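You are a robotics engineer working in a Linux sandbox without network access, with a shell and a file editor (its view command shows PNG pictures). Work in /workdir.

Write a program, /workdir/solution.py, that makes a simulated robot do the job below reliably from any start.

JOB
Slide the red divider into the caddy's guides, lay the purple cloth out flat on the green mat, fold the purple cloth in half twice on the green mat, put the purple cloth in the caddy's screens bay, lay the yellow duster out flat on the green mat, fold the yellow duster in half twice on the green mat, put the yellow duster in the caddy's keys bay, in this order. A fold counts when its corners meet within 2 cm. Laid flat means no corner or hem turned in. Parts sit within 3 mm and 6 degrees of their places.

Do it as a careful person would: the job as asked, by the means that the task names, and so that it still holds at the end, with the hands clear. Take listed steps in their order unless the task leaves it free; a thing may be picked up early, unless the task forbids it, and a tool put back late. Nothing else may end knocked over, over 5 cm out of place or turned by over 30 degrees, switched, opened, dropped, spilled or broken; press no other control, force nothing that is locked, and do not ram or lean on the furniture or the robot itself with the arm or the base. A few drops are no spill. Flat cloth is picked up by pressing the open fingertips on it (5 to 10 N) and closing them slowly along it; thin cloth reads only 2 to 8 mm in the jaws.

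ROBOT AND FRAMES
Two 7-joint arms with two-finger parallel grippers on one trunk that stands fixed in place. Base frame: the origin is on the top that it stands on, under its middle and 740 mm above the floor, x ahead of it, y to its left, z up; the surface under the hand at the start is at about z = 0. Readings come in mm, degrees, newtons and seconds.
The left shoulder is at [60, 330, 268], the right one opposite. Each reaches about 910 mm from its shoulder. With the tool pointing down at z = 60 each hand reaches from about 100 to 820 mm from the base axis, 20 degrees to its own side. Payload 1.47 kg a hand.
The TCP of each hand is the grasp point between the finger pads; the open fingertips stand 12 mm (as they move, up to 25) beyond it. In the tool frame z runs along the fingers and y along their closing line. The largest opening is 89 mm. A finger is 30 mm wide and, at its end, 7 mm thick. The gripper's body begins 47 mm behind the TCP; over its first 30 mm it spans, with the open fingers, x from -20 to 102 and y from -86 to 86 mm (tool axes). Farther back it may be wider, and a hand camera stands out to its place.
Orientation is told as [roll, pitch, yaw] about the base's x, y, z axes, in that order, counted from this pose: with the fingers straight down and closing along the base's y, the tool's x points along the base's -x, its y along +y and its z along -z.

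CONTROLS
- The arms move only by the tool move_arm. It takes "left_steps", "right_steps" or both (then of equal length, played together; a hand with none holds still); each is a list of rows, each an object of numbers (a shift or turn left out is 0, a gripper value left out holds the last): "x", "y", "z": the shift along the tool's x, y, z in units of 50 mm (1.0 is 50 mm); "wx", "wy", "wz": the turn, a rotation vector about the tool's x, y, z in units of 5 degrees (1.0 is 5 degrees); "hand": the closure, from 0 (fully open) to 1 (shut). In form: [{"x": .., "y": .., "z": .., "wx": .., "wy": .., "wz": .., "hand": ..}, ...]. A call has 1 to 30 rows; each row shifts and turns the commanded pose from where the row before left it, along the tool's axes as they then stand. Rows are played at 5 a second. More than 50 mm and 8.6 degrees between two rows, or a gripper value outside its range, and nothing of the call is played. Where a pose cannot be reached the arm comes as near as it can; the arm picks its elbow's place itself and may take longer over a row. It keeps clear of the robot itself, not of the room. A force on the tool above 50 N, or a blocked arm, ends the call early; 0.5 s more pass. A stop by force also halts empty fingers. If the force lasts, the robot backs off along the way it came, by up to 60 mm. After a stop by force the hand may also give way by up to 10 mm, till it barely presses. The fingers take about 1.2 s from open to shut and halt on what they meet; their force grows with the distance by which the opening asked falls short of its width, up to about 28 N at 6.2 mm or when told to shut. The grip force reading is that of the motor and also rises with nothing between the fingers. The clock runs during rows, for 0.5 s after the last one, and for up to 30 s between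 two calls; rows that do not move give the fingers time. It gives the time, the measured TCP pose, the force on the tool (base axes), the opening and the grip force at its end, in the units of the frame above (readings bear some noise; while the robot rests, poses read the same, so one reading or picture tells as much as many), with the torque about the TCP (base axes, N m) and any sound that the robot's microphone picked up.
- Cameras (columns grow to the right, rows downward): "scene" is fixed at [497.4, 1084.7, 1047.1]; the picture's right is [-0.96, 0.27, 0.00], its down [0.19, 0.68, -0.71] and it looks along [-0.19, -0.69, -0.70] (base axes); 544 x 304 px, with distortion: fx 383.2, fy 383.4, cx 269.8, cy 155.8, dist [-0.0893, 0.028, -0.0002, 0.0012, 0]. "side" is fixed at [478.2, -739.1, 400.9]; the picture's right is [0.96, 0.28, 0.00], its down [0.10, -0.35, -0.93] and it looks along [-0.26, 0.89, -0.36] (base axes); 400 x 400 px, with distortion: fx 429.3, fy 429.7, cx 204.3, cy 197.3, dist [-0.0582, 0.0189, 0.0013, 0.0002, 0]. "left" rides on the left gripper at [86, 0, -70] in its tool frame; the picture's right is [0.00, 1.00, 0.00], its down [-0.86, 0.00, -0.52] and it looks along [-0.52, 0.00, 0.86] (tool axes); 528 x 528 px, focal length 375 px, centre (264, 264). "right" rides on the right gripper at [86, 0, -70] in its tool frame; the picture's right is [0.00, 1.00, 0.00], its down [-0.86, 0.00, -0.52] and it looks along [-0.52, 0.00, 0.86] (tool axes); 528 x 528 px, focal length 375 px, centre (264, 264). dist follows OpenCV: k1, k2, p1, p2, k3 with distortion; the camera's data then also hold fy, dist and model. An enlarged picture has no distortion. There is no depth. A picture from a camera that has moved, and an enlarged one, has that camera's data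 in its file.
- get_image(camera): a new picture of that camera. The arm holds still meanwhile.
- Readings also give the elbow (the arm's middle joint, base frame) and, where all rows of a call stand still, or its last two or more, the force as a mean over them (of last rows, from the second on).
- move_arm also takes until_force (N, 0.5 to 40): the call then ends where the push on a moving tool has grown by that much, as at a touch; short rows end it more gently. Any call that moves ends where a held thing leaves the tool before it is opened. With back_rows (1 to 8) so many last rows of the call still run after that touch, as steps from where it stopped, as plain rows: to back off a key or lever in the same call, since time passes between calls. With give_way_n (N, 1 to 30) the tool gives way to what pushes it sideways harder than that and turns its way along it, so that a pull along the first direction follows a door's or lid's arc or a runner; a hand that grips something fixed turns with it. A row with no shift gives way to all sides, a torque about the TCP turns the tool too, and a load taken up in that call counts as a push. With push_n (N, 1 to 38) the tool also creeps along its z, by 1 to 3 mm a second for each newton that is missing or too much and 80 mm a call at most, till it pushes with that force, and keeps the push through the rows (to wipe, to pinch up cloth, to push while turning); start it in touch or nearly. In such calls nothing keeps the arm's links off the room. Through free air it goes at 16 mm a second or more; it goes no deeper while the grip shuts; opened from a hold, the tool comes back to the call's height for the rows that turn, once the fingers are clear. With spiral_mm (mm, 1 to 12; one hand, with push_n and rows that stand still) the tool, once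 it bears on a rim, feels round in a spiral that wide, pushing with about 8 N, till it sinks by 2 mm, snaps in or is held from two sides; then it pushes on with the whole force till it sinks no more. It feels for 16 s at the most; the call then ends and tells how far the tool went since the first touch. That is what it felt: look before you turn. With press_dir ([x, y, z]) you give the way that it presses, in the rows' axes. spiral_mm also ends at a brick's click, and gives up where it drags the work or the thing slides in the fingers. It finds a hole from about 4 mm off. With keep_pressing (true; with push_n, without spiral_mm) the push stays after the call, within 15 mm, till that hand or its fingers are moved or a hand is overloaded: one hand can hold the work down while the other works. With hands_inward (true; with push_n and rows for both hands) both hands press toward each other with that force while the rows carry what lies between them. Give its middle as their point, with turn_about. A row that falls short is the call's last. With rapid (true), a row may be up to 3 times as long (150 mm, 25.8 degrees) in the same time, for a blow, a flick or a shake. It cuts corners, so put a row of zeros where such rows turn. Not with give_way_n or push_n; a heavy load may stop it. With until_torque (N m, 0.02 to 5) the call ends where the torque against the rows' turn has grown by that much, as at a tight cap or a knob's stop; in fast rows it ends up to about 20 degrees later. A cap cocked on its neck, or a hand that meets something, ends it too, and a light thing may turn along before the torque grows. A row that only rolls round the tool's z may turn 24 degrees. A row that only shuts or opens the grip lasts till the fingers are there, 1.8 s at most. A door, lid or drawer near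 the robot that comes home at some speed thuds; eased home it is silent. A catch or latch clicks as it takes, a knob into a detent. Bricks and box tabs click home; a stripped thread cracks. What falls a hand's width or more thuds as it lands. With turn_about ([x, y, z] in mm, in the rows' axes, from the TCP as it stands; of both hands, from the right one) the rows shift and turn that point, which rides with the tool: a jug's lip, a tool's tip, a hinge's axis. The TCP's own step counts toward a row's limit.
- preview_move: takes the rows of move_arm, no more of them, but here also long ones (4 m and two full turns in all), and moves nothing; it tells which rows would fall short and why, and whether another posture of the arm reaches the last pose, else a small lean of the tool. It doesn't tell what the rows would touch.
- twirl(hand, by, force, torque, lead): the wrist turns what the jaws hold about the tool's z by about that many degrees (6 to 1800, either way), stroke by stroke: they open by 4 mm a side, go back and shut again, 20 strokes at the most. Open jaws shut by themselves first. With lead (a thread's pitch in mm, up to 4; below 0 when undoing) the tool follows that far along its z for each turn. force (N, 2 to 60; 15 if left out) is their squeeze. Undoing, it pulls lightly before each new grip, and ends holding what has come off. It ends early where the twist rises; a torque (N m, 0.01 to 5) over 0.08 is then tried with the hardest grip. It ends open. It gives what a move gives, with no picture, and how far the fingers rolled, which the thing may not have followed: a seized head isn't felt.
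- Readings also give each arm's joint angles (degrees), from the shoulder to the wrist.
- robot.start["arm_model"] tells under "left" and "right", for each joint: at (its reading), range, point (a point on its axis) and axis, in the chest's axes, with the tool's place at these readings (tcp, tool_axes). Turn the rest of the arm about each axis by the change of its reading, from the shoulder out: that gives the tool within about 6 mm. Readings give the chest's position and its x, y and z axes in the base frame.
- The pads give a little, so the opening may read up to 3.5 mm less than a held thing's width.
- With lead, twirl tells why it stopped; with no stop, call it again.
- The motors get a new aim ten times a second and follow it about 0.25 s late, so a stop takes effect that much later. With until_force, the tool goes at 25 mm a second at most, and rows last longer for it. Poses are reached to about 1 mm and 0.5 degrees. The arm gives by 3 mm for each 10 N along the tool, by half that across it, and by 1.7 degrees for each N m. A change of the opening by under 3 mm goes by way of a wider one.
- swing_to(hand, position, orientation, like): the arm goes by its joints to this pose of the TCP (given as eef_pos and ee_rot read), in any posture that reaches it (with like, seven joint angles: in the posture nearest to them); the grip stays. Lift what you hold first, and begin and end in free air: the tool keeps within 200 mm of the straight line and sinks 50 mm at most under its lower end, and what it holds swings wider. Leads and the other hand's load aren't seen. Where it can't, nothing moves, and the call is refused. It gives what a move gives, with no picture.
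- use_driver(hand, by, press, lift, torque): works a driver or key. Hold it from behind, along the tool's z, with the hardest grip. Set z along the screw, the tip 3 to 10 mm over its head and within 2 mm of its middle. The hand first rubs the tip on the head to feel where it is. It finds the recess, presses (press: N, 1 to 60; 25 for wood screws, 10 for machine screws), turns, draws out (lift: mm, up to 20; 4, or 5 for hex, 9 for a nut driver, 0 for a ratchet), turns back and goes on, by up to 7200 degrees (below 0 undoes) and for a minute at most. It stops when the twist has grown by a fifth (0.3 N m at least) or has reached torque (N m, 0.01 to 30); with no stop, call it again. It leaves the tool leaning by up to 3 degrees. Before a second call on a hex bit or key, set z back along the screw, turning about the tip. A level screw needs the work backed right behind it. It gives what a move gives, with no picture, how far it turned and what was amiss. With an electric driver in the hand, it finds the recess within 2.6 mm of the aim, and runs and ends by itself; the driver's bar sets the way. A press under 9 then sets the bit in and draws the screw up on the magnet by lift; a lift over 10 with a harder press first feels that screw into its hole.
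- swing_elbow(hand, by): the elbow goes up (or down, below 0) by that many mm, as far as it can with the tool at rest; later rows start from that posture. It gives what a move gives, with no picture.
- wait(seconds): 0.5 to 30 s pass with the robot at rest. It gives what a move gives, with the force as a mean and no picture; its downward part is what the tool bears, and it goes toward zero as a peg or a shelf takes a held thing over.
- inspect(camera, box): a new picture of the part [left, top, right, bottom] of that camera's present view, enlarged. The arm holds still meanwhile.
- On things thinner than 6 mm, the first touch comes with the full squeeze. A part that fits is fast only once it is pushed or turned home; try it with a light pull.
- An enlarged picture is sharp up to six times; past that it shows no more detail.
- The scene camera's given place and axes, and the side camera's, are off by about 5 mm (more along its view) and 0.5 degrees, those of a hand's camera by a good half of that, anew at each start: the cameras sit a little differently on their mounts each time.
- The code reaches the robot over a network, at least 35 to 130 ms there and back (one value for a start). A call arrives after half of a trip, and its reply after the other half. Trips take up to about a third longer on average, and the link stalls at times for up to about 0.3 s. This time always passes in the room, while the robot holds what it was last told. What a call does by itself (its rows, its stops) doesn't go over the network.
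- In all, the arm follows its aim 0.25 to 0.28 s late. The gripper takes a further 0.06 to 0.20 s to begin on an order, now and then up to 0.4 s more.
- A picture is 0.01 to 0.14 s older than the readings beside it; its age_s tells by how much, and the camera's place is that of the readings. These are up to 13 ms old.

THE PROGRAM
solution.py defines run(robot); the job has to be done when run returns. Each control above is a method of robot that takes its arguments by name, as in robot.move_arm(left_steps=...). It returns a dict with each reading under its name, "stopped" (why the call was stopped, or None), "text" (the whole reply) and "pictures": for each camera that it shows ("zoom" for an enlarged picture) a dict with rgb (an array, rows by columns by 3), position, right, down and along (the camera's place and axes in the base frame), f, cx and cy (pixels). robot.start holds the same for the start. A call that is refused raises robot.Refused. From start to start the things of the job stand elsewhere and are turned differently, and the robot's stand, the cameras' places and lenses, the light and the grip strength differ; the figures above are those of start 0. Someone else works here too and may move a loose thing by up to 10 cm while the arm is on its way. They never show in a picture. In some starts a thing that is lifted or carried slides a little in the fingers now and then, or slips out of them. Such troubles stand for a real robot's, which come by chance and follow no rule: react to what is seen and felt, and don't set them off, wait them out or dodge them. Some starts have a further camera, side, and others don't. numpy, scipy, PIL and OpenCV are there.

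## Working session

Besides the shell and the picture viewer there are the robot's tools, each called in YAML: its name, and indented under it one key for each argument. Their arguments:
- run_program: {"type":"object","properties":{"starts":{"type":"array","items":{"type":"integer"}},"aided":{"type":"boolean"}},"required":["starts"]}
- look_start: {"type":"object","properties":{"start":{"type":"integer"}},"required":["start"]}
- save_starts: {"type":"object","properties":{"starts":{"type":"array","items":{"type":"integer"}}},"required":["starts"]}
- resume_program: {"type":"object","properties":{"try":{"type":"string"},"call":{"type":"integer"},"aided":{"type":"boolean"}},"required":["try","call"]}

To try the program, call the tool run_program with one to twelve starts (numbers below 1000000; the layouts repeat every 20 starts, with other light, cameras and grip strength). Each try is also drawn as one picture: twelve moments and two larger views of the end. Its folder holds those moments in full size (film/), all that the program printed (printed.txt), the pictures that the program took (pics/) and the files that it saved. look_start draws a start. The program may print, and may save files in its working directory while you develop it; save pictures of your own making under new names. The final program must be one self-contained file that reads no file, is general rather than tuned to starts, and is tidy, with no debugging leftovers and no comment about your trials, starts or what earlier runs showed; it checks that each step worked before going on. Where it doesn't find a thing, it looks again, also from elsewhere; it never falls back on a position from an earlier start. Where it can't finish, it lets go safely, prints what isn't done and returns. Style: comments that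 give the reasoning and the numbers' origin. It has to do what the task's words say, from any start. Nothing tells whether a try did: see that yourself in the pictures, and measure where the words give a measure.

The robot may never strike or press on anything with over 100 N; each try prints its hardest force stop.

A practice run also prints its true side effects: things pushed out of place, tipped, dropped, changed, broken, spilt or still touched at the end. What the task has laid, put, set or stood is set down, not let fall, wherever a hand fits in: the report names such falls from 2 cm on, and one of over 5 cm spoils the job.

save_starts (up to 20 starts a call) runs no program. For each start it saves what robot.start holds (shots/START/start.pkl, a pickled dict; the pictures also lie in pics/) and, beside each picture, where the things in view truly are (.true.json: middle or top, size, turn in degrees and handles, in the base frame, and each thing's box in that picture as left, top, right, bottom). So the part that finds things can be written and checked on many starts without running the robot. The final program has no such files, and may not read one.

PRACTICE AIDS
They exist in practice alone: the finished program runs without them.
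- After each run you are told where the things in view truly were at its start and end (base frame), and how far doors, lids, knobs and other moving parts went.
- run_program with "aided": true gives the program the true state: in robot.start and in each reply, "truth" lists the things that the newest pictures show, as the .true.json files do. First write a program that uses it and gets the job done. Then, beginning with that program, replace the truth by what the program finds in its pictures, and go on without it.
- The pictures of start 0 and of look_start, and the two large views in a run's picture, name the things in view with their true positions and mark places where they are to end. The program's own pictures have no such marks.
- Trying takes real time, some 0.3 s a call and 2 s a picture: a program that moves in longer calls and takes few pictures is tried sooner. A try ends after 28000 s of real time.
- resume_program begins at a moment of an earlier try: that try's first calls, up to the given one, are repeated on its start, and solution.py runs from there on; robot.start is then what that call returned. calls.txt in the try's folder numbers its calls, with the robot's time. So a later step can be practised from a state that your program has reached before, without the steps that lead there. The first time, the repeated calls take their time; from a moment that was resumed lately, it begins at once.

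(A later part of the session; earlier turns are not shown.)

```bash
cd /workdir && cat src/p2* src/p3* src/p4*
```

```text
# ------------------------------------------------------------------- cameras

# Each colour as a score that is positive on it, from r = (R - G) / sum and
# b = (B - G) / sum with the table balanced to grey.  The limits lie half way
# between the table (0, 0) or the mat (-0.15, -0.05) and purple (0.06, 0.19),
# yellow (0.08, -0.24) or red (0.33, 0); second terms shut out wood and blue.
COLOURS = {
    "green": lambda r, b: np.minimum(-r - 0.07, 0.04 - b),
    "purple": lambda r, b: np.minimum(b + 0.3 * r - 0.08, r + 0.09),
    "yellow": lambda r, b: np.minimum(-b - 0.14, -b - 1.7 * r),
    "red": lambda r, b: r - 0.12 - np.abs(b),
}


class Picture:
    """A picture with its camera; mount corrects the camera's place and axes."""

    def __init__(self, raw, mount=np.zeros(6), white=None):
        self.raw = raw
        rgb = cv2.GaussianBlur(raw["rgb"].astype(np.float32), (0, 0), 0.7)
        if white is None:
            pale = (rgb.min(2) > 0.7 * rgb.max(2)) & (rgb.min(2) > 60)
            white = np.median(rgb[pale], 0) if pale.any() else np.ones(3)
        self.white = white
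        self.rgb = (rgb * white.mean() / white).astype(np.float32)
        self.centre = np.array([raw["cx"], raw["cy"]])
        self.remount(mount)

    def remount(self, mount):
        axes = np.array([self.raw[name] for name in ("right", "down", "along")]).T
        self.place = self.raw["position"] + axes @ mount[:3]
        self.axes = axes @ turned(mount[3:])

    def pixels(self, points):
        local = (points - self.place) @ self.axes
        return self.centre + self.raw["f"] * local[..., :2] / np.maximum(local[..., 2:], 1)

    def rays(self, pixels):
        return (pixels - self.centre) / self.raw["f"] @ self.axes.T[:2] + self.axes[:, 2]

    def on_level(self, pixels, z):
        rays = self.rays(pixels)
        return self.place[:2] + rays[..., :2] * (z - self.place[2]) / np.minimum(rays[..., 2:], -1e-3)

    def margin(self, pixels):
        """How many pixels from the picture's border."""
        return np.minimum(pixels, self.rgb.shape[1::-1] - pixels).min(-1)

    def plan(self, rect, z, scale):
        """A level rectangle's brightness, with scale pixels a mm, and each pixel's place."""
        u, v = ((np.arange(n) - (n - 1) / 2) / scale for n in np.round(rect.size * scale).astype(int))
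        places = rect.middle + np.dstack(np.meshgrid(u, v)) @ rect.axes
        pixels = self.pixels(np.dstack([places, np.full(places.shape[:2], z)])) - 0.5
        return cv2.remap(self.rgb.mean(2), pixels.astype(np.float32), None, cv2.INTER_LINEAR), places

    def score(self, colour):
        red, green, blue = cv2.split(self.rgb)
        total = red + green + blue + 20  # 20 keeps the grain of dark parts colourless
        return COLOURS[colour]((red - green) / total, (blue - green) / total)

    def blobs(self, colour, z, least):
        """Outlines, in fractions of pixels, of the patches of over least mm2, largest first."""
        score = self.score(colour)
        slope = np.dstack(np.gradient(score)[::-1])
        mask = cv2.morphologyEx((score > 0).astype(np.uint8), cv2.MORPH_CLOSE, np.ones((3, 3)))
        found = []
        for contour in cv2.findContours(mask, cv2.RETR_EXTERNAL, cv2.CHAIN_APPROX_NONE)[0]:
            u, v = contour[:, 0].T
            to_edge = -slope[v, u] * (score[v, u] / ((slope[v, u] ** 2).sum(1) + 1e-9))[:, None]
            pixels = contour[:, 0] + 0.5 + np.clip(to_edge, -1, 1)
            places = self.on_level(pixels, z)
            in_reach = min(length(places.mean(0) - s) for s in SHOULDER.values()) < 680
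            if in_reach and area(places) > least:
                found.append(pixels)
        return sorted(found, key=area, reverse=True)


class Eyes:
    """The two hand cameras."""

    def __init__(self, robot, arms):
        self.robot, self.arms = robot, arms
        self.mount = {hand: np.zeros(6) for hand in HANDS}
        self.white = dict.fromkeys(HANDS)

    def snap(self, hand, point=None, width=None):
        """A picture from where the hand is, enlarged to that width round a point if one is given."""
        if point is None:
            raw = self.robot.get_image(camera=hand)["pictures"][hand]
        else:
            whole = self.robot.start["pictures"][hand]
            whole = FIRST_PICS[hand]  # DEV
            size = len(whole["rgb"])
            place, axes = self.arms.frame(hand)
            x, y, z = (point - place) @ axes - CAMERA_IN_TOOL
            scale = whole["f"] / (0.86 * z - 0.52 * x)  # 0.86, 0.52: the camera's tilt on the hand
            half = np.clip(scale * width / 2, size / 12, size / 2)
            middle = np.clip(size / 2 + scale * np.array([y, -0.86 * x - 0.52 * z]), half, size - half)
            box = [int(v) for v in (*middle - half, *middle + half)]
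            raw = self.robot.inspect(camera=hand, box=box)["pictures"]["zoom"]
        keep(hand, raw, self)  # DEV
        return Picture(raw, self.mount[hand], self.white[hand])

    def go_to(self, hand, camera, yaw=None, pitch=19.0, gap=WIDE_OPEN):
        """Put the camera at a place.  At a pitch of 19 degrees the part of the
        picture that the fingers leave free is centred straight below it."""
        yaw = easy_yaw(hand, camera) if yaw is None else nearest(yaw, easy_yaw(hand, camera))
        lean = toward(yaw) * pitch
        self.arms.go({hand: Way(camera - tool_axes(yaw, lean) @ CAMERA_IN_TOOL, yaw, lean, gap)}, rest=2)

    def look(self, hand, *view, **options):
        self.go_to(hand, *view, **options)
        return self.snap(hand)

    def calibrate(self, hand, spot):
        """Find the camera's true mount, as that for which the mat's edges seen from
        four sides fall on one rectangle.  Returns the rectangle."""
        turns = np.array([120, 40, -40, -120])
        if self.arms.yaw(hand) < easy_yaw(hand, spot):
            turns = -turns
        pictures = [self.look(hand, at(spot, height), easy_yaw(hand, spot) + turn, pitch)
                    for turn, pitch, height in zip(turns, (14, 34, 30, 12), (370, 290, 400, 330))]
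        self.white[hand] = np.median([p.white / p.white.mean() for p in pictures], 0)
        pictures = [p for p in pictures if p.blobs("green", MAT_TOP, 30000)]
        if len(pictures) < 3:
            return None
        edges = [p.blobs("green", MAT_TOP, 30000)[0] for p in pictures]
        edges = [e[p.margin(e) > 4][::3] for p, e in zip(pictures, edges)]

        def places(mount):
            for picture in pictures:
                picture.remount(mount)
            return np.vstack([p.on_level(e, MAT_TOP) for p, e in zip(pictures, edges)])

        def misfit(x, used):
            # The mount is known to within about 3 mm and 0.3 degrees.
            expected = x[:6] / [3, 3, 3, 0.3, 0.3, 0.3]
            return np.r_[Rect(x[6:8], x[8], x[9:]).outside(places(x[:6])[used]), expected]

        mat = Rect.around(places(np.zeros(6)))
        x = np.r_[np.zeros(6), mat.middle, mat.angle, mat.size]
        for limit in (12, 4, 1.5):  # sheds the edges of whatever hides a part of the mat
            used = np.abs(misfit(x, slice(None))[:-6]) < limit
            x = least_squares(misfit, x, args=(used,)).x
        self.mount[hand] = x[:6]
        log("CALIB", hand, np.round(x, 2).tolist(), used.mean(), misfit(x, used).std())  # DEV
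        return Rect(x[6:8], x[8], x[9:]) if used.mean() > 0.5 else None


# ------------------------------------------------- seeing the caddy and divider

def caddy_by_labels(picture):
    """The caddy, roughly, from the two words on its floor; its angle points from SCREENS to KEYS."""
    grey, places = picture.plan(Rect(picture.place[:2], 0.0, np.array([600, 600])), CADDY_FLOOR, 1.0)
    ground = cv2.morphologyEx(grey, cv2.MORPH_CLOSE, np.ones((9, 9)))
    ink = ((grey < 0.85 * ground) & (ground > 50)).astype(np.uint8)
    joined = cv2.morphologyEx(ink, cv2.MORPH_CLOSE, cv2.getStructuringElement(cv2.MORPH_ELLIPSE, (9, 9)))
    contours = cv2.findContours(joined, cv2.RETR_LIST, cv2.CHAIN_APPROX_SIMPLE)[0]
    words = [Rect.around(places[c[:, 0, 1], c[:, 0, 0]]) for c in contours if cv2.contourArea(c) > 400]
    pairs = []
    for screens, keys in itertools.permutations(words, 2):
        # SCREENS is 94 x 14 mm and KEYS 80 x 22 mm, side by side and 180 mm apart.
        line = keys.middle - screens.middle
        misfit = length(screens.size - (94, 14)) + length(keys.size - (80, 22)) + abs(length(line) - 180)
        misfit += sum(abs(nearest(word.angle - heading(line) - 90, 0, 180)) for word in (screens, keys))
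        pairs.append((misfit, Rect(screens.middle + line / 2, heading(line), CADDY_SIZE)))
        if misfit < 40: log("  labels", misfit, screens, keys)  # DEV
    misfit, caddy = min(pairs, key=lambda pair: pair[0], default=(np.inf, None))
    return caddy if misfit < 20 else None


def guide_near(picture, spot, outward):
    """The middle of the pair of ribs near a spot: two bright tops of 8 x 3 mm round a 5 mm slot."""
    scale = 8
    grey, places = picture.plan(Rect(spot, outward, np.array([34, 44])), GUIDE_TOP, scale)
    pattern = np.zeros((15 * scale, 10 * scale), np.float32)
    for first in (2, 10):
        pattern[first * scale:(first + 3) * scale, scale:9 * scale] = 1
    match = cv2.matchTemplate(grey, cv2.GaussianBlur(pattern, (0, 0), 2), cv2.TM_CCOEFF_NORMED)
    _, best, _, (u, v) = cv2.minMaxLoc(match)
    log("  guide", best, places[v:v + len(pattern), u:u + pattern.shape[1]].mean((0, 1)))  # DEV
    return places[v:v + len(pattern), u:u + pattern.shape[1]].mean((0, 1)) if best > 0.5 else None


def standing(spot, angle):
    """The pose (place, axes) of a divider that stands at a spot."""
    return at(spot, CADDY_FLOOR), turned([0, 0, angle])


def off_divider(picture, pixels, place, axes):
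    """About how many mm each pixel lies outside the silhouette of a divider in this pose."""
    signs = np.array(list(itertools.product((-0.5, 0.5), repeat=3)))
    distances = []
    for middle, size in (DIVIDER_PLATE, DIVIDER_TAB):
        corners = picture.pixels(place + (middle + signs * size) @ axes.T)
        hull = corners[cv2.convexHull(corners.astype(np.float32), returnPoints=False)[:, 0]]
        normals = np.array([unit(perp(a - b)) for a, b in zip(hull, np.roll(hull, -1, 0))])
        distances.append((pixels @ normals.T - (hull * normals).sum(1)).max(1))
    return np.min(distances, 0) * length(place + axes @ DIVIDER_TAB[0] - picture.place) / picture.raw["f"]


def fit_divider(pictures, guesses, free=range(6)):
    """The divider's pose (place, axes) that best explains the red outlines, or None.
    free lists which of its own three shifts and three turns may differ from a guess."""
    outlines = [(p, np.vstack(blobs)) for p in pictures for blobs in [p.blobs("red", 30, 25)] if blobs]
    outlines = [(p, px[p.margin(px) > 3][::2]) for p, px in outlines]
    if not outlines:
        return None
    fits = []
    for place, axes in guesses:
        def pose(x):
            change = np.zeros(6)
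            change[list(free)] = x
            return place + axes @ change[:3], axes @ turned(change[3:])

        def off(x):
            return np.concatenate([off_divider(p, px, *pose(x)) for p, px in outlines])

        def misfit(x, soft):
            # An outline inside the silhouette may only be the edge of something in front.
            distance = off(x)
            limit = np.where(distance > 0, 4 * soft, soft)
            return np.r_[distance / np.hypot(1, distance / limit), 0.01 * x]

        x = np.zeros(len(free))
        for soft in (8, 2, 0.5):
            x = least_squares(misfit, x, args=(soft,), diff_step=1e-3, max_nfev=25).x
        fits.append((np.mean(np.abs(off(x)) < 1) - 2 * np.mean(off(x) > 2), pose(x)))
    share, best = max(fits, key=lambda fit: fit[0])
    log("  divider fit", [round(float(f[0]), 2) for f in fits], best[0], Rotation.from_matrix(best[1]).as_euler("xyz", degrees=True))  # DEV
    return best if share > 0.35 else None


# ------------------------------------------------------------ seeing a cloth

# A place on a cloth's outline and the way into the cloth from there.
Edge = namedtuple("Edge", "place inward")


class Shape:
    """A cloth as seen from above."""

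    def __init__(self, picture, pixels, z):
        self.picture, self.z = picture, z
        self.whole = picture.margin(pixels).min() > 2
        points = picture.on_level(pixels, z)
        if cv2.contourArea(points.astype(np.float32), True) < 0:
            points = points[::-1]
        points = gaussian_filter1d(points, 1.0, axis=0, mode="wrap")
        points = np.vstack([points, points[:1]])
        way = np.r_[0, np.cumsum(np.linalg.norm(np.diff(points, axis=0), axis=1))]
        # Anticlockwise, a point for each mm.
        self.outline = np.stack([np.interp(np.arange(way[-1]), way, c) for c in points.T], 1)
        self.middle = self.outline.mean(0)
        self.cover = area(self.outline) / CLOTH_SIDE ** 2
        self.corners = self.fit_corners()

    def fit_corners(self):
        """Where the lines through the middle parts of the four sides meet, anticlockwise."""
        corners = Rect.around(self.outline).corners
        for _ in range(2):
            normals, offsets = [], []
            for a, b in zip(corners, np.roll(corners, -1, 0)):
                along, depth = ((self.outline - a) @ v / length(b - a) ** 2 for v in (b - a, perp(b - a)))
                side = self.outline[(np.abs(along - 0.5) < 0.36) & (depth < 0.2)]
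                if len(side) < 20:
                    return corners
                line = cv2.fitLine(side.astype(np.float32), cv2.DIST_L1, 0, 0.01, 0.01)[:, 0]
                normals.append(perp(line[:2]))
                offsets.append(normals[-1] @ line[2:])
            if max(abs(normals[i - 1] @ normals[i]) for i in range(4)) > 0.4:
                return corners
            corners = np.array([np.linalg.solve([normals[i - 1], normals[i]], [offsets[i - 1], offsets[i]])
                                for i in range(4)], float)
        return corners

    def sides(self):
        """The lengths of the sides; side i runs from corner i to the next."""
        return np.linalg.norm(np.roll(self.corners, -1, 0) - self.corners, axis=1)

    def missing(self):
        """How far the cloth stays short of each corner."""
        return cKDTree(self.outline).query(self.corners)[0]

    def crooked(self):
        """How far each hem strays from its line."""
        lines = np.linspace(self.corners, np.roll(self.corners, -1, 0), 41)[5:-5]
        return cKDTree(self.outline).query(lines)[0].max(0)

    def side_edge(self, i, share=0.5):
        """The point at that share of side i."""
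        a, b = self.corners[i % 4], self.corners[(i + 1) % 4]
        return Edge(a + (b - a) * share, unit(perp(b - a)))

    def side_toward(self, direction):
        return int(np.argmax((self.corners + np.roll(self.corners, -1, 0)) @ direction))

    def point(self, index):
        return self.outline[np.mod(index, len(self.outline))]

    def index(self, place):
        return int(np.argmin(np.linalg.norm(self.outline - place, axis=1)))

    def turns(self, reach):
        """By how much the outline turns at each point, taken over that reach to either side."""
        a, b = self.outline - np.roll(self.outline, reach, 0), np.roll(self.outline, -reach, 0) - self.outline
        return np.degrees(np.arctan2(a[:, 0] * b[:, 1] - a[:, 1] * b[:, 0], (a * b).sum(1)))

    def tips(self):
        """The indices at which the outline turns by over 35 degrees."""
        turns = (self.turns(8) + self.turns(20)) / 2
        return np.flatnonzero((turns == maximum_filter1d(turns, 31, mode="wrap")) & (turns > 35))

    def cornerlike(self, tip):
        """The cloth's own corners stand far out and are square at any reach (78 degrees, with blur)."""
        return length(self.point(tip) - self.middle) - sum(abs(self.turns(reach)[tip] - 78) for reach in (8, 16, 24))

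    def hem(self, tip, way, inset):
        """The edge at that inset from a tip, going anticlockwise (way 1) or clockwise (-1)."""
        edge = self.point(tip + way * (max(6, inset - 16) + np.arange(32)))
        inward, middle = way * unit(perp(edge[-1] - edge[0])), self.point(tip + way * inset)
        return Edge(middle + inward * ((edge - middle) @ inward).min(), inward)

    def bulge(self, first, count):
        """How far a stretch of the outline strays from its chord."""
        points = self.point(first + np.sign(count) * np.arange(abs(count) + 1)) - self.point(first)
        return np.abs(points @ unit(perp(points[-1]))).max()

    def straight(self, tip, way):
        """How far the outline runs straight from a tip."""
        return next((count for count in range(20, 140, 4) if self.bulge(tip, way * count) > 7), 140) - 8

    def bare_sides(self):
        """The stretches (flaw, first tip, last tip) that look like a whole side between square corners."""
        found = []
        for first, last in itertools.permutations(self.tips(), 2):
            chord, count = self.point(last) - self.point(first), (last - first) % len(self.outline)
            if abs(length(chord) - CLOTH_SIDE + 8) < 28 and count < 1.15 * CLOTH_SIDE:
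                skew = max(abs((self.point(tip + way * reach) - self.point(tip)) @ unit(chord))
                           for tip, way in ((first, -1), (last, 1)) for reach in (20, 45))
                found.append((self.bulge(first, count) + skew + abs(length(chord) - CLOTH_SIDE + 4) / 2, first, last))
        log("BARE", [(round(f), self.point(a).round().tolist(), self.point(b).round().tolist()) for f, a, b in found])  # DEV
        return [side for side in found if side[0] < 42]
```

```bash
cd /workdir && cat src/p5* src/p7*; cat dev/q.py dev/b5.py; cat dev/build.sh dev/mkres.sh dev/t.sh; cat dev/d4.py
```

```text
# ------------------------------------------------------------- the workplace

class Bench:
    """What all steps share: the arms, the cameras and where the mat and caddy are."""

    def __init__(self, robot):
        self.arms = Arms(robot)
        self.eyes = Eyes(robot, self.arms)
        self.mat = self.caddy = self.stand = None

    def park(self, *hands):
        """Take hands up and to their own sides, out of the other's way and view."""
        paths = {}
        for hand in hands:
            now = self.arms.place(hand)
            spot = at(SHOULDER[hand] + (290, 190), 260)
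            if length(now - spot) > 15:
                paths[hand] = [Way(z=max(now[2], 130)), Way(spot, easy_yaw(hand, spot), UPRIGHT)]
        if paths:
            self.arms.go(paths)

    def scan(self, first, gap=WIDE_OPEN, hands=HANDS):
        """Pictures of the table: of one spot first, then of all of it, from two directions."""
        spots = [np.array([x, y], float) for x in (300, 460) for y in (-330, -90, 190, 480)]
        for turn in (0, 70):
            for spot in [first] + sorted(spots, key=lambda s: length(s - first)):
                hand = "left" if spot[1] > 90 else "right"
                if hand in hands:
                    self.park(OTHER[hand])
                    yield self.eyes.look(hand, at(spot, 430), easy_yaw(hand, spot) + turn, gap=gap)

    def sightings(self, colour, least, spot):
        """Places to look for a thing: where it is expected, then wherever a scan shows its colour."""
        yield spot
        for picture in self.scan(spot):
            for pixels in picture.blobs(colour, 15, least)[:1]:
                yield picture.on_level(pixels, 15).mean(0)

    @staticmethod
    def reaches(hand, spot):
        return NEAREST_REACH < length(spot - SHOULDER[hand]) < 700

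    def hand_for(self, spot):
        """The hand to work at a spot, with the other one parked."""
        hand = "left" if spot[1] > 0 and self.reaches("left", spot) or not self.reaches("right", spot) else "right"
        self.park(OTHER[hand])
        return hand

    def bay(self, end):
        """The half of the caddy at one end: -1 for SCREENS, 1 for KEYS."""
        return Rect(self.caddy.middle + end * CADDY_SIZE[0] / 4 * self.caddy.axes[0], self.caddy.angle, CADDY_SIZE / (2, 1))

    def room(self, spots):
        """How far spots are from the caddy's walls, the divider and the divider's stand."""
        walls = self.caddy.outside(spots)
        divider = self.caddy._replace(size=CADDY_SIZE * (0, 1)).outside(spots)
        return np.min([np.abs(walls), divider, self.stand.outside(spots)], 0)

    def free(self, spot):
        return self.room(spot) > 28

    def free_spot(self, shape):
        """Where to take a cloth whose edges are all too near to something."""
        spots = (shape.middle + np.linspace(0, 0.8, 5)[:, None, None] * (shape.outline[::10] - shape.middle)).reshape(-1, 2)
        spot = spots[np.argmax(self.room(spots))]
        if self.room(spot) < 40:
            raise Unfinished("there is no room for the fingers at the cloth")
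        return Edge(spot + 14 * self.mat.axes[1], -self.mat.axes[1])

    def glimpse(self, colour, least, otherwise):
        """Where the pictures of the start show a colour, as a first spot to look at."""
        for camera in ("left", "right", "scene", "side"):
            if camera in self.arms.robot.start["pictures"]:
                picture = Picture(self.arms.robot.start["pictures"][camera])
                for pixels in picture.blobs(colour, 15, least)[:1]:
                    return picture.on_level(pixels, 15).mean(0)
        return np.array(otherwise, float)

    def find_mat(self):
        for picture in self.scan(self.glimpse("green", 60000, (350, 100))):
            for pixels in picture.blobs("green", MAT_TOP, 50000)[:1]:
                spot, seen = Rect.around(picture.on_level(pixels, MAT_TOP)).middle, []
                for hand in HANDS:
                    self.park(OTHER[hand])
                    seen.append(self.eyes.calibrate(hand, spot))
                if all(seen):
                    self.mat = Rect(seen[0].middle, nearest(seen[0].angle, 0, 90), seen[0].size)
                    return
        raise Unfinished("the green mat is not to be seen")

    def find_caddy(self, spot):
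        """Find the empty caddy by its labels, then exactly by its guides.  The right hand keeps its grip."""
        for picture in self.scan(spot, None, ["right"]):
            rough = caddy_by_labels(picture)
            if rough is None:
                continue
            self.eyes.go_to("right", at(rough.middle, 260), nearest(rough.angle, -150, 180), gap=None)
            ends = []
            for outward in (rough.angle + 90, rough.angle - 90):
                near = rough.middle + toward(outward) * GUIDE_SPAN / 2
                ends.append(guide_near(self.eyes.snap("right", at(near, GUIDE_TOP), 70), near, outward))
            if all(end is not None for end in ends) and abs(length(ends[0] - ends[1]) - GUIDE_SPAN) < 3:
                self.caddy = Rect(np.mean(ends, 0), heading(ends[0] - ends[1]) - 90, CADDY_SIZE)
                log("CADDY", self.caddy)  # DEV
                return True
        return False

    def track_caddy(self):
        """Find the caddy again by the divider in it, since a cloth may cover a label."""
        for picture in itertools.chain([self.eyes.snap("right")], self.scan(self.caddy.middle, None, ["right"])):
            for pixels in picture.blobs("red", 30, 600)[:1]:
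                rough = Rect.around(picture.on_level(pixels, 30))
                pose = fit_divider([picture], [standing(self.caddy.middle, self.caddy.angle + 90),
                                               standing(rough.middle, rough.angle)], (0, 1, 5))
                if pose:
                    self.caddy = Rect(pose[0][:2], nearest(heading(pose[1][:, 1]), self.caddy.angle, 180), CADDY_SIZE)
                    return True
        return False


# ---------------------------------------------------------------- the divider

class Divider:
    """Takes the divider by its tab and slides it into the guides."""

    HAND = "right"
    GRIP = 52.0  # TCP over the lower edge: the pads still cover the tab if it slides a little
    CARRY = CADDY_RIM + GRIP + 22  # clear of the rim even then

    def __init__(self, bench):
        self.bench, self.arms, self.eyes = bench, bench.arms, bench.eyes

    def find(self, spot):
        """The divider's pose from three views, and the first of them, which is from high above."""
        for place in self.bench.sightings("red", 600, spot):
            self.bench.park(OTHER[self.HAND])
            views = [self.eyes.look(self.HAND, at(place, 400))]
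            for pixels in views[0].blobs("red", 30, 600)[:1]:
                rough = Rect.around(views[0].on_level(pixels, 30))
                yaw = nearest(rough.angle, easy_yaw(self.HAND, rough.middle), 180)
                views += [self.eyes.look(self.HAND, at(rough.middle + rough.axes[1] * aside, 270), yaw)
                          for aside in (-70, 70)]
                guess = [standing(rough.middle, rough.angle)]
                pose = fit_divider(views, guess, (0, 1, 2, 4, 5)) or fit_divider(views, guess)
                tlog("red divider")  # DEV
                if pose:
                    return *pose, views[0]
        raise Unfinished("the red divider is not to be seen")

    @staticmethod
    def seated(place, axes, caddy):
        """Beside the ribs it would be 7 mm off the middle, on top of them 40 mm too high."""
        return (length(place[:2] - caddy.middle) < 3.5 and abs(place[2] - CADDY_FLOOR) < 5
                and abs(axes[:2, 0] @ caddy.axes[1]) > np.cos(np.radians(2.2)))

    def held(self):
        return 8 < self.arms.gap(self.HAND) < 15

    def let_go(self):
        self.arms.go({self.HAND: [Way(gap=40), Way(z=150)]})

    def pick(self, place, axes):
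        hand, arms = self.HAND, self.arms
        yaw, lean = yaw_and_lean(axes @ TOOL_DOWN)
        yaw = nearest(yaw, easy_yaw(hand, place), 180)
        grip = place + axes[:, 2] * self.GRIP
        arms.go({hand: Way(grip + 60 * axes[:, 2], yaw, lean if length(lean) > 3 else UPRIGHT, 40)}, rest=2)
        # It may have been moved while the hand was on its way.
        picture = self.eyes.snap(hand)
        blobs = picture.blobs("red", 30, 300)
        if not blobs or np.percentile(np.abs(off_divider(picture, blobs[0], place, axes)), 95) > 3:
            return False
        if arms.go({hand: Way(grip)}, step=10, until_force=6):
            arms.go({hand: Way(gap=0)}, rest=1)
            if self.held():
                arms.go({hand: [Way(z=max(self.CARRY, grip[2] + 20)), Way(lean=UPRIGHT)]}, step=12)
        if not self.held():
            self.let_go()
        return self.held()

    def sight(self):
        """Carry it to the caddy.  Returns the hand's spot and yaw that put it over the slots, or None.
        The camera is straight over one end of the plate; with the plate a little to one side,
        the same picture shows that end and its guide, so the camera's own errors cancel."""
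        hand, arms, bench = self.HAND, self.arms, self.bench
        for _ in range(3):
            caddy = bench.caddy
            yaw = nearest(caddy.angle + 90, easy_yaw(hand, caddy.middle), 180)
            outward = -toward(yaw)
            arms.go({hand: Way(at(caddy.middle + 13 * perp(outward), self.CARRY), yaw, UPRIGHT)}, step=20, rest=2)
            if not self.held():
                break
            near = caddy.middle + outward * GUIDE_SPAN / 2
            picture = self.eyes.snap(hand, at(near + 7 * perp(outward), GUIDE_TOP), 80)
            tlog("red divider")  # DEV
            guide = guide_near(picture, near, heading(outward))
            levels = self.CARRY - self.GRIP + np.array([0, DIVIDER_PLATE[1, 2]])
            blobs = picture.blobs("red", levels[1], 30)
            labels = caddy_by_labels(self.eyes.snap(hand)) or caddy
            if blobs and guide is not None and length(guide - near) < 5 and abs(nearest(labels.angle - caddy.angle, 0)) < 1.5:
                # The outline is partly the upper edge's and partly the lower one's, so the plate
                # is what it covers on both levels.  Blur makes it 0.4 mm too long.
                edges = [picture.on_level(blobs[0], z) @ np.array([outward, perp(outward)]).T for z in levels]
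                edges = [edge[edge[:, 0] > edge[:, 0].max() - 6] for edge in edges]
                low, high = np.max([e.min(0) for e in edges], 0), np.min([e.max(0) for e in edges], 0)
                end = outward * (high[0] - 0.4) + perp(outward) * (low[1] + high[1]) / 2
                now = arms.measured(hand)
                reach = turned([0, 0, yaw - now[3]])[:2, :2] @ (end - now[:2])
                log("SIGHT", guide + outward * (DIVIDER_PLATE[1, 0] - GUIDE_SPAN) / 2 - reach, reach)  # DEV
                return guide + outward * (DIVIDER_PLATE[1, 0] - GUIDE_SPAN) / 2 - reach, yaw
            if not bench.find_caddy(caddy.middle):
                break
        return None

    def insert(self):
        """Lower it into the guides.  They leave 1 mm of play, so if it meets a rib or the rim it is
        tried again, swung a little about the end that was sighted or shifted along its length."""
        hand, arms = self.HAND, self.arms
        home = Way(z=CADDY_FLOOR + self.GRIP - 5)
        for stray in (1.0, 1.0, 1.8):
            aim = self.sight()
            if aim is None:
                break
            spot, yaw = aim
            for swing, along in stray * np.array([(0, 0), (0, -1.1), (0, 1.1), (0.5, 0), (-0.5, 0)]):
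                arms.settle(hand, spot + toward(yaw + swing) * (GUIDE_SPAN / 2 + along) - toward(yaw) * GUIDE_SPAN / 2, yaw + swing)
                arms.go({hand: home}, step=4, until_force=3)
                height = arms.place(hand)[2]
                log("PROBE", swing, along, height - self.GRIP)  # DEV
                if height - self.GRIP < GUIDE_TOP - 12:
                    # Both ends are in; the guides lead it the rest of the way.
                    arms.go({hand: home}, step=2, until_force=6)
                    return True
                arms.go({hand: Way(z=height + 5)})
            arms.go({hand: Way(z=self.CARRY)})
        return False

    def fit(self):
        bench, arms = self.bench, self.arms
        spot = bench.glimpse("red", 600, bench.mat.middle - (0, 250))
        if not bench.find_caddy(spot - (0, 100)):
            raise Unfinished("the caddy and its guides are not to be seen")
        for _ in range(6):
            place, axes, view = self.find(spot)
            bench.stand = bench.stand or Rect(place[:2], heading(axes[:, 0]), STAND_SIZE)
            caddy = caddy_by_labels(view) or bench.caddy
            if self.seated(place, axes, caddy):
                bench.caddy = caddy
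                return
            spot = place[:2]
            if not self.pick(place, axes):
                continue
            taken = Way(arms.place(self.HAND), arms.yaw(self.HAND), UPRIGHT)
            if not self.insert() and self.held():
                # Put it back, to take it anew.
                arms.go({self.HAND: taken}, step=20)
                arms.settle(self.HAND, spot, taken.yaw)
                arms.go({self.HAND: Way(z=self.GRIP)}, step=4, until_force=4)
            self.let_go()
            spot = arms.place(self.HAND)[:2]
        raise Unfinished("the divider does not sit in the guides")


# -------------------------------------------------------------------- the job

def run(robot):
    bench = Bench(robot)
    steps = [("find the green mat", bench.find_mat),
             ("slide the red divider into the guides", lambda: Divider(bench).fit()),
             ("spread, fold and stow the purple cloth", lambda: Cloth(bench, "purple", "purple cloth").put_away(-1)),
             ("spread, fold and stow the yellow duster", lambda: Cloth(bench, "yellow", "yellow duster").put_away(1))]
    try:
        while steps:
            steps[0][1]()
            log("DONE", steps[0][0])  # DEV
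            del steps[0]
    except (Unfinished, robot.Refused) as reason:
        print(f"Not done: {'; '.join(name for name, _ in steps)} ({reason})")
    bench.park(*HANDS)
def quick_bench(robot):
    B = Bench(robot); B.find_mat()
    B.caddy = Rect(np.array([330., -165]), 0., CADDY_SIZE); t = truth("divider stand")
    B.stand = Rect(np.array(t["centre"][:2]), t["yaw"], STAND_SIZE)
    return B
def nth():
    x = truth("divider stand")["centre"][0]
    return int(np.argmin(np.abs(np.array([303, 203, 270, 307, 227, 286, 260, 314, 296, 292]) - x)))
def tcloth(C): return truth(C.colour + (" cloth" if C.colour == "purple" else " duster"))
def dev_run(robot):
    n = layout(robot)
    B = Bench(robot); B.find_mat(); Divider(B).fit()
    for j, (colour, end) in enumerate((("purple", -1), ("yellow", 1))):
        k = n + 5 * j
        o = dict(lead=(4, 9)[k % 2], force2=(10, 20)[k // 2 % 2], grip2=(36, 46, 56)[k % 3], bite2=(34., 42.)[(k // 4 + j) % 2], lead4=(0, 6)[(k // 3) % 2])
        OPT.update(o, tries=6); log("OPT", *o.values())
        Cloth(B, colour, colour).put_away(end); log("DONE")
#!/bin/bash
cd /workdir; cat src/p*.py dev/wrap.py dev/$1.py > solution.py; python3 -c "import ast;ast.parse(open('solution.py').read())"; date
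python3 dev/lint.py
#!/bin/bash
# mkres.sh RUN body.py  -> solution.py with that run's calibration
cd /workdir
python3 - $1 > dev/dr.py <<'P'
import sys,re
t=open('/workdir/runs/'+sys.argv[1]+'/log.txt').read()
print("MOUNT =",{h:eval(l)[:6] for h,l in re.findall(r"CALIB (\w+) (\[.*?\])",t)})
P
cat dev/res.py dev/$2.py >> dev/dr.py; dev/build.sh dr
#!/bin/bash
# t.sh RUN lib 'call'
cd /workdir; (cat dev/$2.py; echo "def dev_run(robot): $3") > dev/d4.py; dev/mkres.sh $1 d4 | head -1
def try_stow(robot, side, share, bite, force, lead, lean_end=0.0, tilt=2.0, colour="purple"):
    B = resumed(robot, 0, 0); A = B.arms; h = "right"; C = Cloth(B, colour, colour); end = -1
    p = C.find(np.array([355., 255]), 4); log("FOLD2")
    B.park("left"); OPT["tilt"] = tilt
    e = p.side_edge(p.side_toward(np.array(side, float)), share)
    bay = B.bay(end); way = -C.left
    turn = nearest(heading(way) - heading(-e.inward), 10)
    yaw = jaws_along(e.inward, easy_yaw(h, p.middle) - turn / 2 + (40 if abs(turn) < 30 else 0))
    C.take({h: (e, yaw)}, bite, force, lead)
    B.eyes.snap(h, A.place(h) - (0, 0, 20), 150); tlog(colour); log("JAWS")
    start = A.place(h)[:2]
    A.go({h: [fingertips(start + e.inward * s, z, yaw) for s, z in ((10, 50), (45, 95), (80, 170))]}, step=20)
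    yaw += turn
    A.go({h: fingertips(bay.middle - way * 115, 170, yaw)}, step=30, rest=2)
    B.eyes.look("left", np.array([430., 80, 200]), heading([190, 130]) - 180, -35); tlog(colour); log("HANG")
    B.park("left")
    C.lower({h: [fingertips(bay.middle + way * s, z, yaw, way * lean_end * min(1, i / 3)) for i, (s, z) in enumerate(C.STOWING)]}, 12)
    C.let_go(h)
    C.find(bay.middle, 4); log("STOWED")
def dev_run(robot): try_stow(robot, (-1,0), .3, 27, 10, 2)
```

```bash
cd /workdir && cat dev/wrap.py dev/res.py; cat dev/sum.py dev/cs.py; python3 dev/sum.py 044
```

```text
# ---- DEV wrapper
import time, pickle, builtins
np.set_printoptions(precision=1, suppress=True, linewidth=220)
_log = open("log.txt", "w"); _T0 = time.time(); _n = [0]; LAST = {}; CALLS = [0]
FIRST_PICS = {}
def log(*a):
    builtins.print(*[("%.1f" % x if isinstance(x, float) and abs(x) > 2 else "%.2f" % x if isinstance(x, float) else x) for x in a], file=_log); _log.flush()
def print(*a): log("PRINT", *a)
def log_move(A, steps, goals, options):
    r = A.reply
    log("  mv#%d" % CALLS[0], len(next(iter(steps.values()))), "t=%.1f T=%d" % (r["t"], time.time() - _T0), *["%s %s e%s F%s o%s" % (h[0], A.measured(h), A.measured(h)[:3] - goals[h][:3], np.array(r.get(h + "_mean force", r[h + "_contact_force"])), r[h + "_opening"]) for h in goals], options or "", ("STOP " + r["stopped"][:150]) if r["stopped"] else "", ("SHORT " + r["text"][:400].replace("\n", " | ") + str([r[h + "_joint angles"] for h in goals])) if not options and max(length(A.measured(h)[:3] - goals[h][:3]) for h in goals) > 12 else "", *[(k, v) for k, v in r.items() if "short" in k or "sound" in k or "heard" in k])
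def keep(hand, raw, eyes):
    pickle.dump(dict(hand=hand, raw=raw, mount=eyes.mount[hand], white=eyes.white[hand], truth=LAST.get("truth"), frame=eyes.arms.frame(hand)), open("k%03d.pkl" % CALLS[0], "wb"))
def truth(name):
    return LAST.get("all", {}).get(name)
def tlog(name):
    t = next((x for x in LAST.get("truth") or [] if x["name"].startswith(name)), None)
    if t and "own_corners" in t: log("   TRUTH k%03d" % CALLS[0], np.array(t["own_corners"]).astype(int).tolist(), "open", t["lies_open"], "top", t["top_z"])
    elif t: log("   TRUTH k%03d" % CALLS[0], t["centre"], t["yaw"], t.get("tilt"))
    return t
class Proxy:
    def __init__(self, robot):
        self._r = robot; self.start = dict(robot.start); self.Refused = robot.Refused; self._note(robot.start)
        self.start["pictures"] = dict(self.start["pictures"])
        self.resumed = robot.start.get("t", 1) > 0
        if "t" not in self.start: self.start = dict(robot.wait(seconds=0.5), pictures={})
        for h in HANDS:
            if h not in self.start["pictures"]: self.start["pictures"][h] = self.get_image(camera=h)["pictures"][h]
            FIRST_PICS[h] = self.start["pictures"][h]
    def _note(self, r):
        if r.get("truth") and r.get("pictures"):
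            LAST["truth"] = r["truth"]; LAST.setdefault("all", {}).update({x["name"]: x for x in r["truth"]})
    def __getattr__(self, name):
        def call(**kw):
            r = getattr(self._r, name)(**kw); CALLS[0] += 1; self._note(r); return r
        return call
LAYOUT = [[342.8, 519.5],[428.2, 476.9],[342.8, 509.7],[392.3, 506.8],[375.0, 519.6],[385.7, 511.6],[422.2, 481.9],[372.7, 483.8],[454.0, 471.3],[418.1, 439.2],[309.3, 476.6],[396.0, 482.5],[354.7, 452.3],[372.1, 516.8],[299.9, 387.1],[368.6, 491.9],[364.2, 527.2],[388.9, 509.4],[394.5, 505.0],[387.1, 510.8]]
def layout(robot):
    return int(np.argmin(np.linalg.norm(np.array(LAYOUT) - robot.start["left_eef_pos"][:2], axis=1)))
job = run
def run(robot):
    import traceback
    try: dev_run(Proxy(robot))
    except Exception: log("EXC", traceback.format_exc())
    log("END real", time.time() - _T0)
def resumed(robot, run, k):
    d = {}
    import glob
    B = Bench(robot); B.mat = Rect(np.array([320., 190]), 0., np.array([336., 336]))
    B.caddy = Rect(np.array([330., -165]), 0., CADDY_SIZE); B.stand = Rect(np.array([270., -27]), 0., np.array([120., 44]))
    for h in HANDS: B.eyes.mount[h] = np.array(MOUNT[h])
    return B
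import sys,glob,re,numpy as np,itertools
def spread(c):
    c=np.array(c,float); return max(np.linalg.norm(a-b) for a,b in itertools.combinations(c,2))
def pairs(c):
    c=np.array(c,float); d=lambda i,j:np.linalg.norm(c[i]-c[j])
    return min(max(d(0,1),d(2,3)),max(d(0,3),d(1,2)))
for d in sorted(glob.glob('/workdir/runs/%s_*'%sys.argv[1]),key=lambda d:int(d.split('start')[1])):
    out=[];c=None
    for l in open(d+'/log.txt'):
        l=l.strip()
        m=re.match(r"TRUTH k\d+ (\[\[.*\]\])",l)
        if m: c=eval(m.group(1))
        elif l.startswith('PROBE'): out.append('p')
        elif l.startswith('CADDY'): out.append('C')
        elif l.startswith('SIGHT'): out.append('s')
        elif l.startswith('divider fit'): out.append('f'+l.split()[2].strip('[],')) if float(l.split()[2].strip('[],'))<0.45 else 0
        elif l.startswith('DRAG'): out.append('D')
        elif l.startswith('SPAN'): out.append('S%d'%float(l.split()[1]))
        elif l.startswith('IRON'): out.append('i')
        elif l.startswith('SHIFT'): out.append('sh')
        elif l.startswith('TAKE'):
            g=eval(l[l.index('{'):])
            if min(g.values())<=0.7: out.append('x')
        elif l.startswith('FLAT'): out.append('FLAT')
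        elif l.startswith('FOLD1'): out.append('F1:%d'%(pairs(c) if c else -1))
        elif l.startswith('FOLD2'): out.append('F2:%d'%(spread(c) if c else -1))
        elif l.startswith('STOWED'): out.append('ST:%d'%(spread(c) if c else -1))
        elif l.startswith('PEEK1'): out.append('(%d)'%(pairs(c) if c else -1))
        elif l.startswith('PEEK2') or l.startswith('HANG'): out.append('(%d)'%(spread(c) if c else -1))
        elif l.startswith('OPT'): out.append(l[4:])
        elif l.startswith('LEFT'): out.append('LEFT')
        elif l.startswith('AGAIN'): out.append('AGAIN')
        elif l.startswith('NOTE'): out.append(l[5:])
        elif l.startswith('DONE') and 'mat' not in l: out.append('|')
        elif l.startswith('PRINT'): out.append(l[l.index('('):])
        elif l.startswith('EXC'): out.append('EXC')
        elif 'Error' in l: out.append(l[:100])
        elif l.startswith('END'): out.append('T%d'%float(l.split()[2]))
        elif 'STOP' in l and 'by as much' not in l: out.append('!'+l.split()[0][2:])
    print(d.split('start')[1],' '.join(out))
# cs.py RUN MARKS: truth corners before each mark
import sys,glob,re
for d in sorted(glob.glob('/workdir/runs/%s_*'%sys.argv[1]),key=lambda d:int(d.split('start')[1])):
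    out=''
    for l in open(d+'/log.txt'):
        m=re.match(r"\s*TRUTH (k\d+) (\[\[.*\]\])",l)
        if m: k,c=m.group(1),eval(m.group(2))
        m=re.search(r"missing \[(.*?)\]",l)
        if m: ms=[round(float(x)) for x in m.group(1).split()]
        if l.startswith('OPT'): out+='\n'+d.split('start')[1]+' '
        if re.match(sys.argv[2],l): out+=l.split()[0]+' '+' '.join('%d,%d,%d'%tuple(x) for x in c)+(' m%d'%max(ms) if l.startswith('FLAT') else '')+' | '
    print(out[1:])
20 C f-1.25 f0.14 s p p p p 4 20 36 42.0 0 D S335 part S215 S226 FLAT F1:7 (83) i i i F2:84 (179) ST:176 | 9 20 56 42.0 6 D S318 part S185 S196 S211 i i i !#257 x S214 i i i FLAT F1:24 (37) i i i F2:38 (31) ST:38 | T1496
21 C s p p p p p 4 10 46 34.0 6 D S337 part S197 S210 S200 i i i FLAT F1:20 (26) i i i F2:26 (42) ST:24 | 9 10 36 34.0 6 D !#213 x S325 part S194 S208 !#248 !#249 D S335 part !#276 S190 S192 S194 i i i sm i i i i S209 i i i sm i EXC T1675
22 C s p p 9 20 36 34.0 6 D S335 part S215 S217 S206 i i i FLAT F1:32 (33) i i i F2:25 (46) ST:35 | 4 10 56 42.0 0 D S327 part S185 S196 S215 i i i sm i FLAT F1:40 (56) i i i F2:33 (46) ST:54 | T1451
23 C s p 4 10 46 34.0 6 D S335 part S209 S214 FLAT F1:4 (15) i i i F2:10 (89) ST:73 | 9 10 36 34.0 6 D S322 part S194 S210 S212 i i i FLAT F1:26 (169) i i i F2:162 (153) ST:170 | T1304
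24 C s p 9 20 56 34.0 6 D S335 part S214 S226 FLAT F1:5 (11) i i i F2:9 (47) ST:28 | 4 10 46 42.0 6 D S332 part S191 S205 S186 i i i sm i i S207 i i i FLAT F1:7 (43) i i i F2:25 (36) ST:31 | T1454
25 C f0.34 f0.38 s p 9 10 56 42.0 6 D S335 part S218 S230 FLAT F1:18 (33) i i i F2:29 (138) ST:141 | 4 20 46 42.0 6 D S326 part S202 S215 S224 i i i S210 i i i FLAT F1:20 (29) i i i F2:28 (33) ST:29 | T1405
26 C s p p 4 20 36 42.0 0 D S335 part S220 S228 S206 i i i FLAT F1:13 (24) i i i F2:23 (33) ST:15 | 9 20 56 42.0 6 D S325 part S194 S210 S208 i i i FLAT F1:19 (150) i i i F2:158 (150) ST:148 | T1460
27 C s p 4 10 36 42.0 0 D S335 part S215 S225 FLAT F1:6 (43) i i i F2:43 (37) ST:45 | 9 10 56 42.0 6 D S317 part S187 S194 S212 i i i !#221 S214 i i i sm i S207 i i i sm i EXC T1288
28 C s p p p 4 20 36 34.0 0 D S207 S218 S209 i i i !#118 FLAT !#126 F1:26 (31) i i i F2:31 (38) ST:30 | 9 20 56 34.0 6 D S335 part S192 S207 S211 i i i sm S202 i i i FLAT !#274 F1:10 (147) i i i F2:123 (125) ST:86 | T1455
29 C s p p p p p s p 4 10 46 34.0 6 D S335 part S217 S225 FLAT F1:2 (18) i i i F2:13 (38) ST:29 | 9 10 36 34.0 6 D S326 part x !#218 S200 S197 D S335 part S206 S219 S200 i i i sm i i i i S204 i i i sm i i EXC T1622
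30 C s p p p 9 10 56 42.0 6 D S335 part S215 S226 S212 i i i FLAT F1:22 (44) i i i F2:28 (29) ST:18 | 4 20 46 42.0 6 D S335 part !#210 S192 S205 !#232 S212 i i i sm i S194 i i i sm S200 i i i EXC T1401
31 C s p 4 10 46 34.0 6 D S316 part S196 S204 S197 i i i sm i FLAT F1:27 (24) i i i F2:21 (48) ST:29 | 9 10 36 34.0 6 D S321 part S193 S208 FLAT F1:23 (25) i i i F2:26 (20) ST:20 | T1320
```

```bash
cd /workdir && cat dev/unf.py dev/at.py; python3 dev/unf.py 044
```

```text
import sys; sys.path.insert(0,'/workdir/dev')
from stages import *
ims=[];L=[]
for d in sorted(glob.glob('/workdir/runs/%s_*'%sys.argv[1]),key=lambda d:int(d.split('start')[1])):
    on=False
    for l in open(d+'/log.txt'):
        if l.startswith('DRAG'): on=True
        m=re.match(r"SHAPE (k\d+) cover",l)
        if m and on:
            on=False; ims.append(ortho(load(d+'/'+m.group(1)+'.pkl'),(355,168),150,0.75,3)); L.append(d.split('start')[1]+' '+m.group(1))
o=np.argsort([i[...,2].mean()>i[...,0].mean() for i in ims],kind='stable')
cv2.imwrite('/workdir/tmp/m.png',mont([ims[i] for i in o],8,None,[L[i] for i in o]))
# at.py RUNNO MARK scale cols half [back]: the SHAPE picture before each MARK line
import sys; sys.path.insert(0,'/workdir/dev')
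from stages import *
ims=[];L=[]
for d in sorted(glob.glob('/workdir/runs/%s_*'%sys.argv[1]),key=lambda d:int(d.split('start')[1])):
    ks=[]
    for l in open(d+'/log.txt'):
        m=re.match(r"SHAPE (k\d+) .*corners (\[\[.*?\]\])",l)
        if m: ks.append((m.group(1),np.mean(eval(m.group(2)),0)))
        if re.match(sys.argv[2],l):
            for b in eval(sys.argv[6]) if len(sys.argv)>6 else [1]:
                k,c=ks[-b]; ims.append(ortho(load(d+'/'+k+'.pkl'),c,float(sys.argv[5]),float(sys.argv[3]),6)); L.append(d.split('start')[1]+' '+k)
cv2.imwrite('/workdir/tmp/m.png',mont(ims,int(sys.argv[4]),None,L))
```

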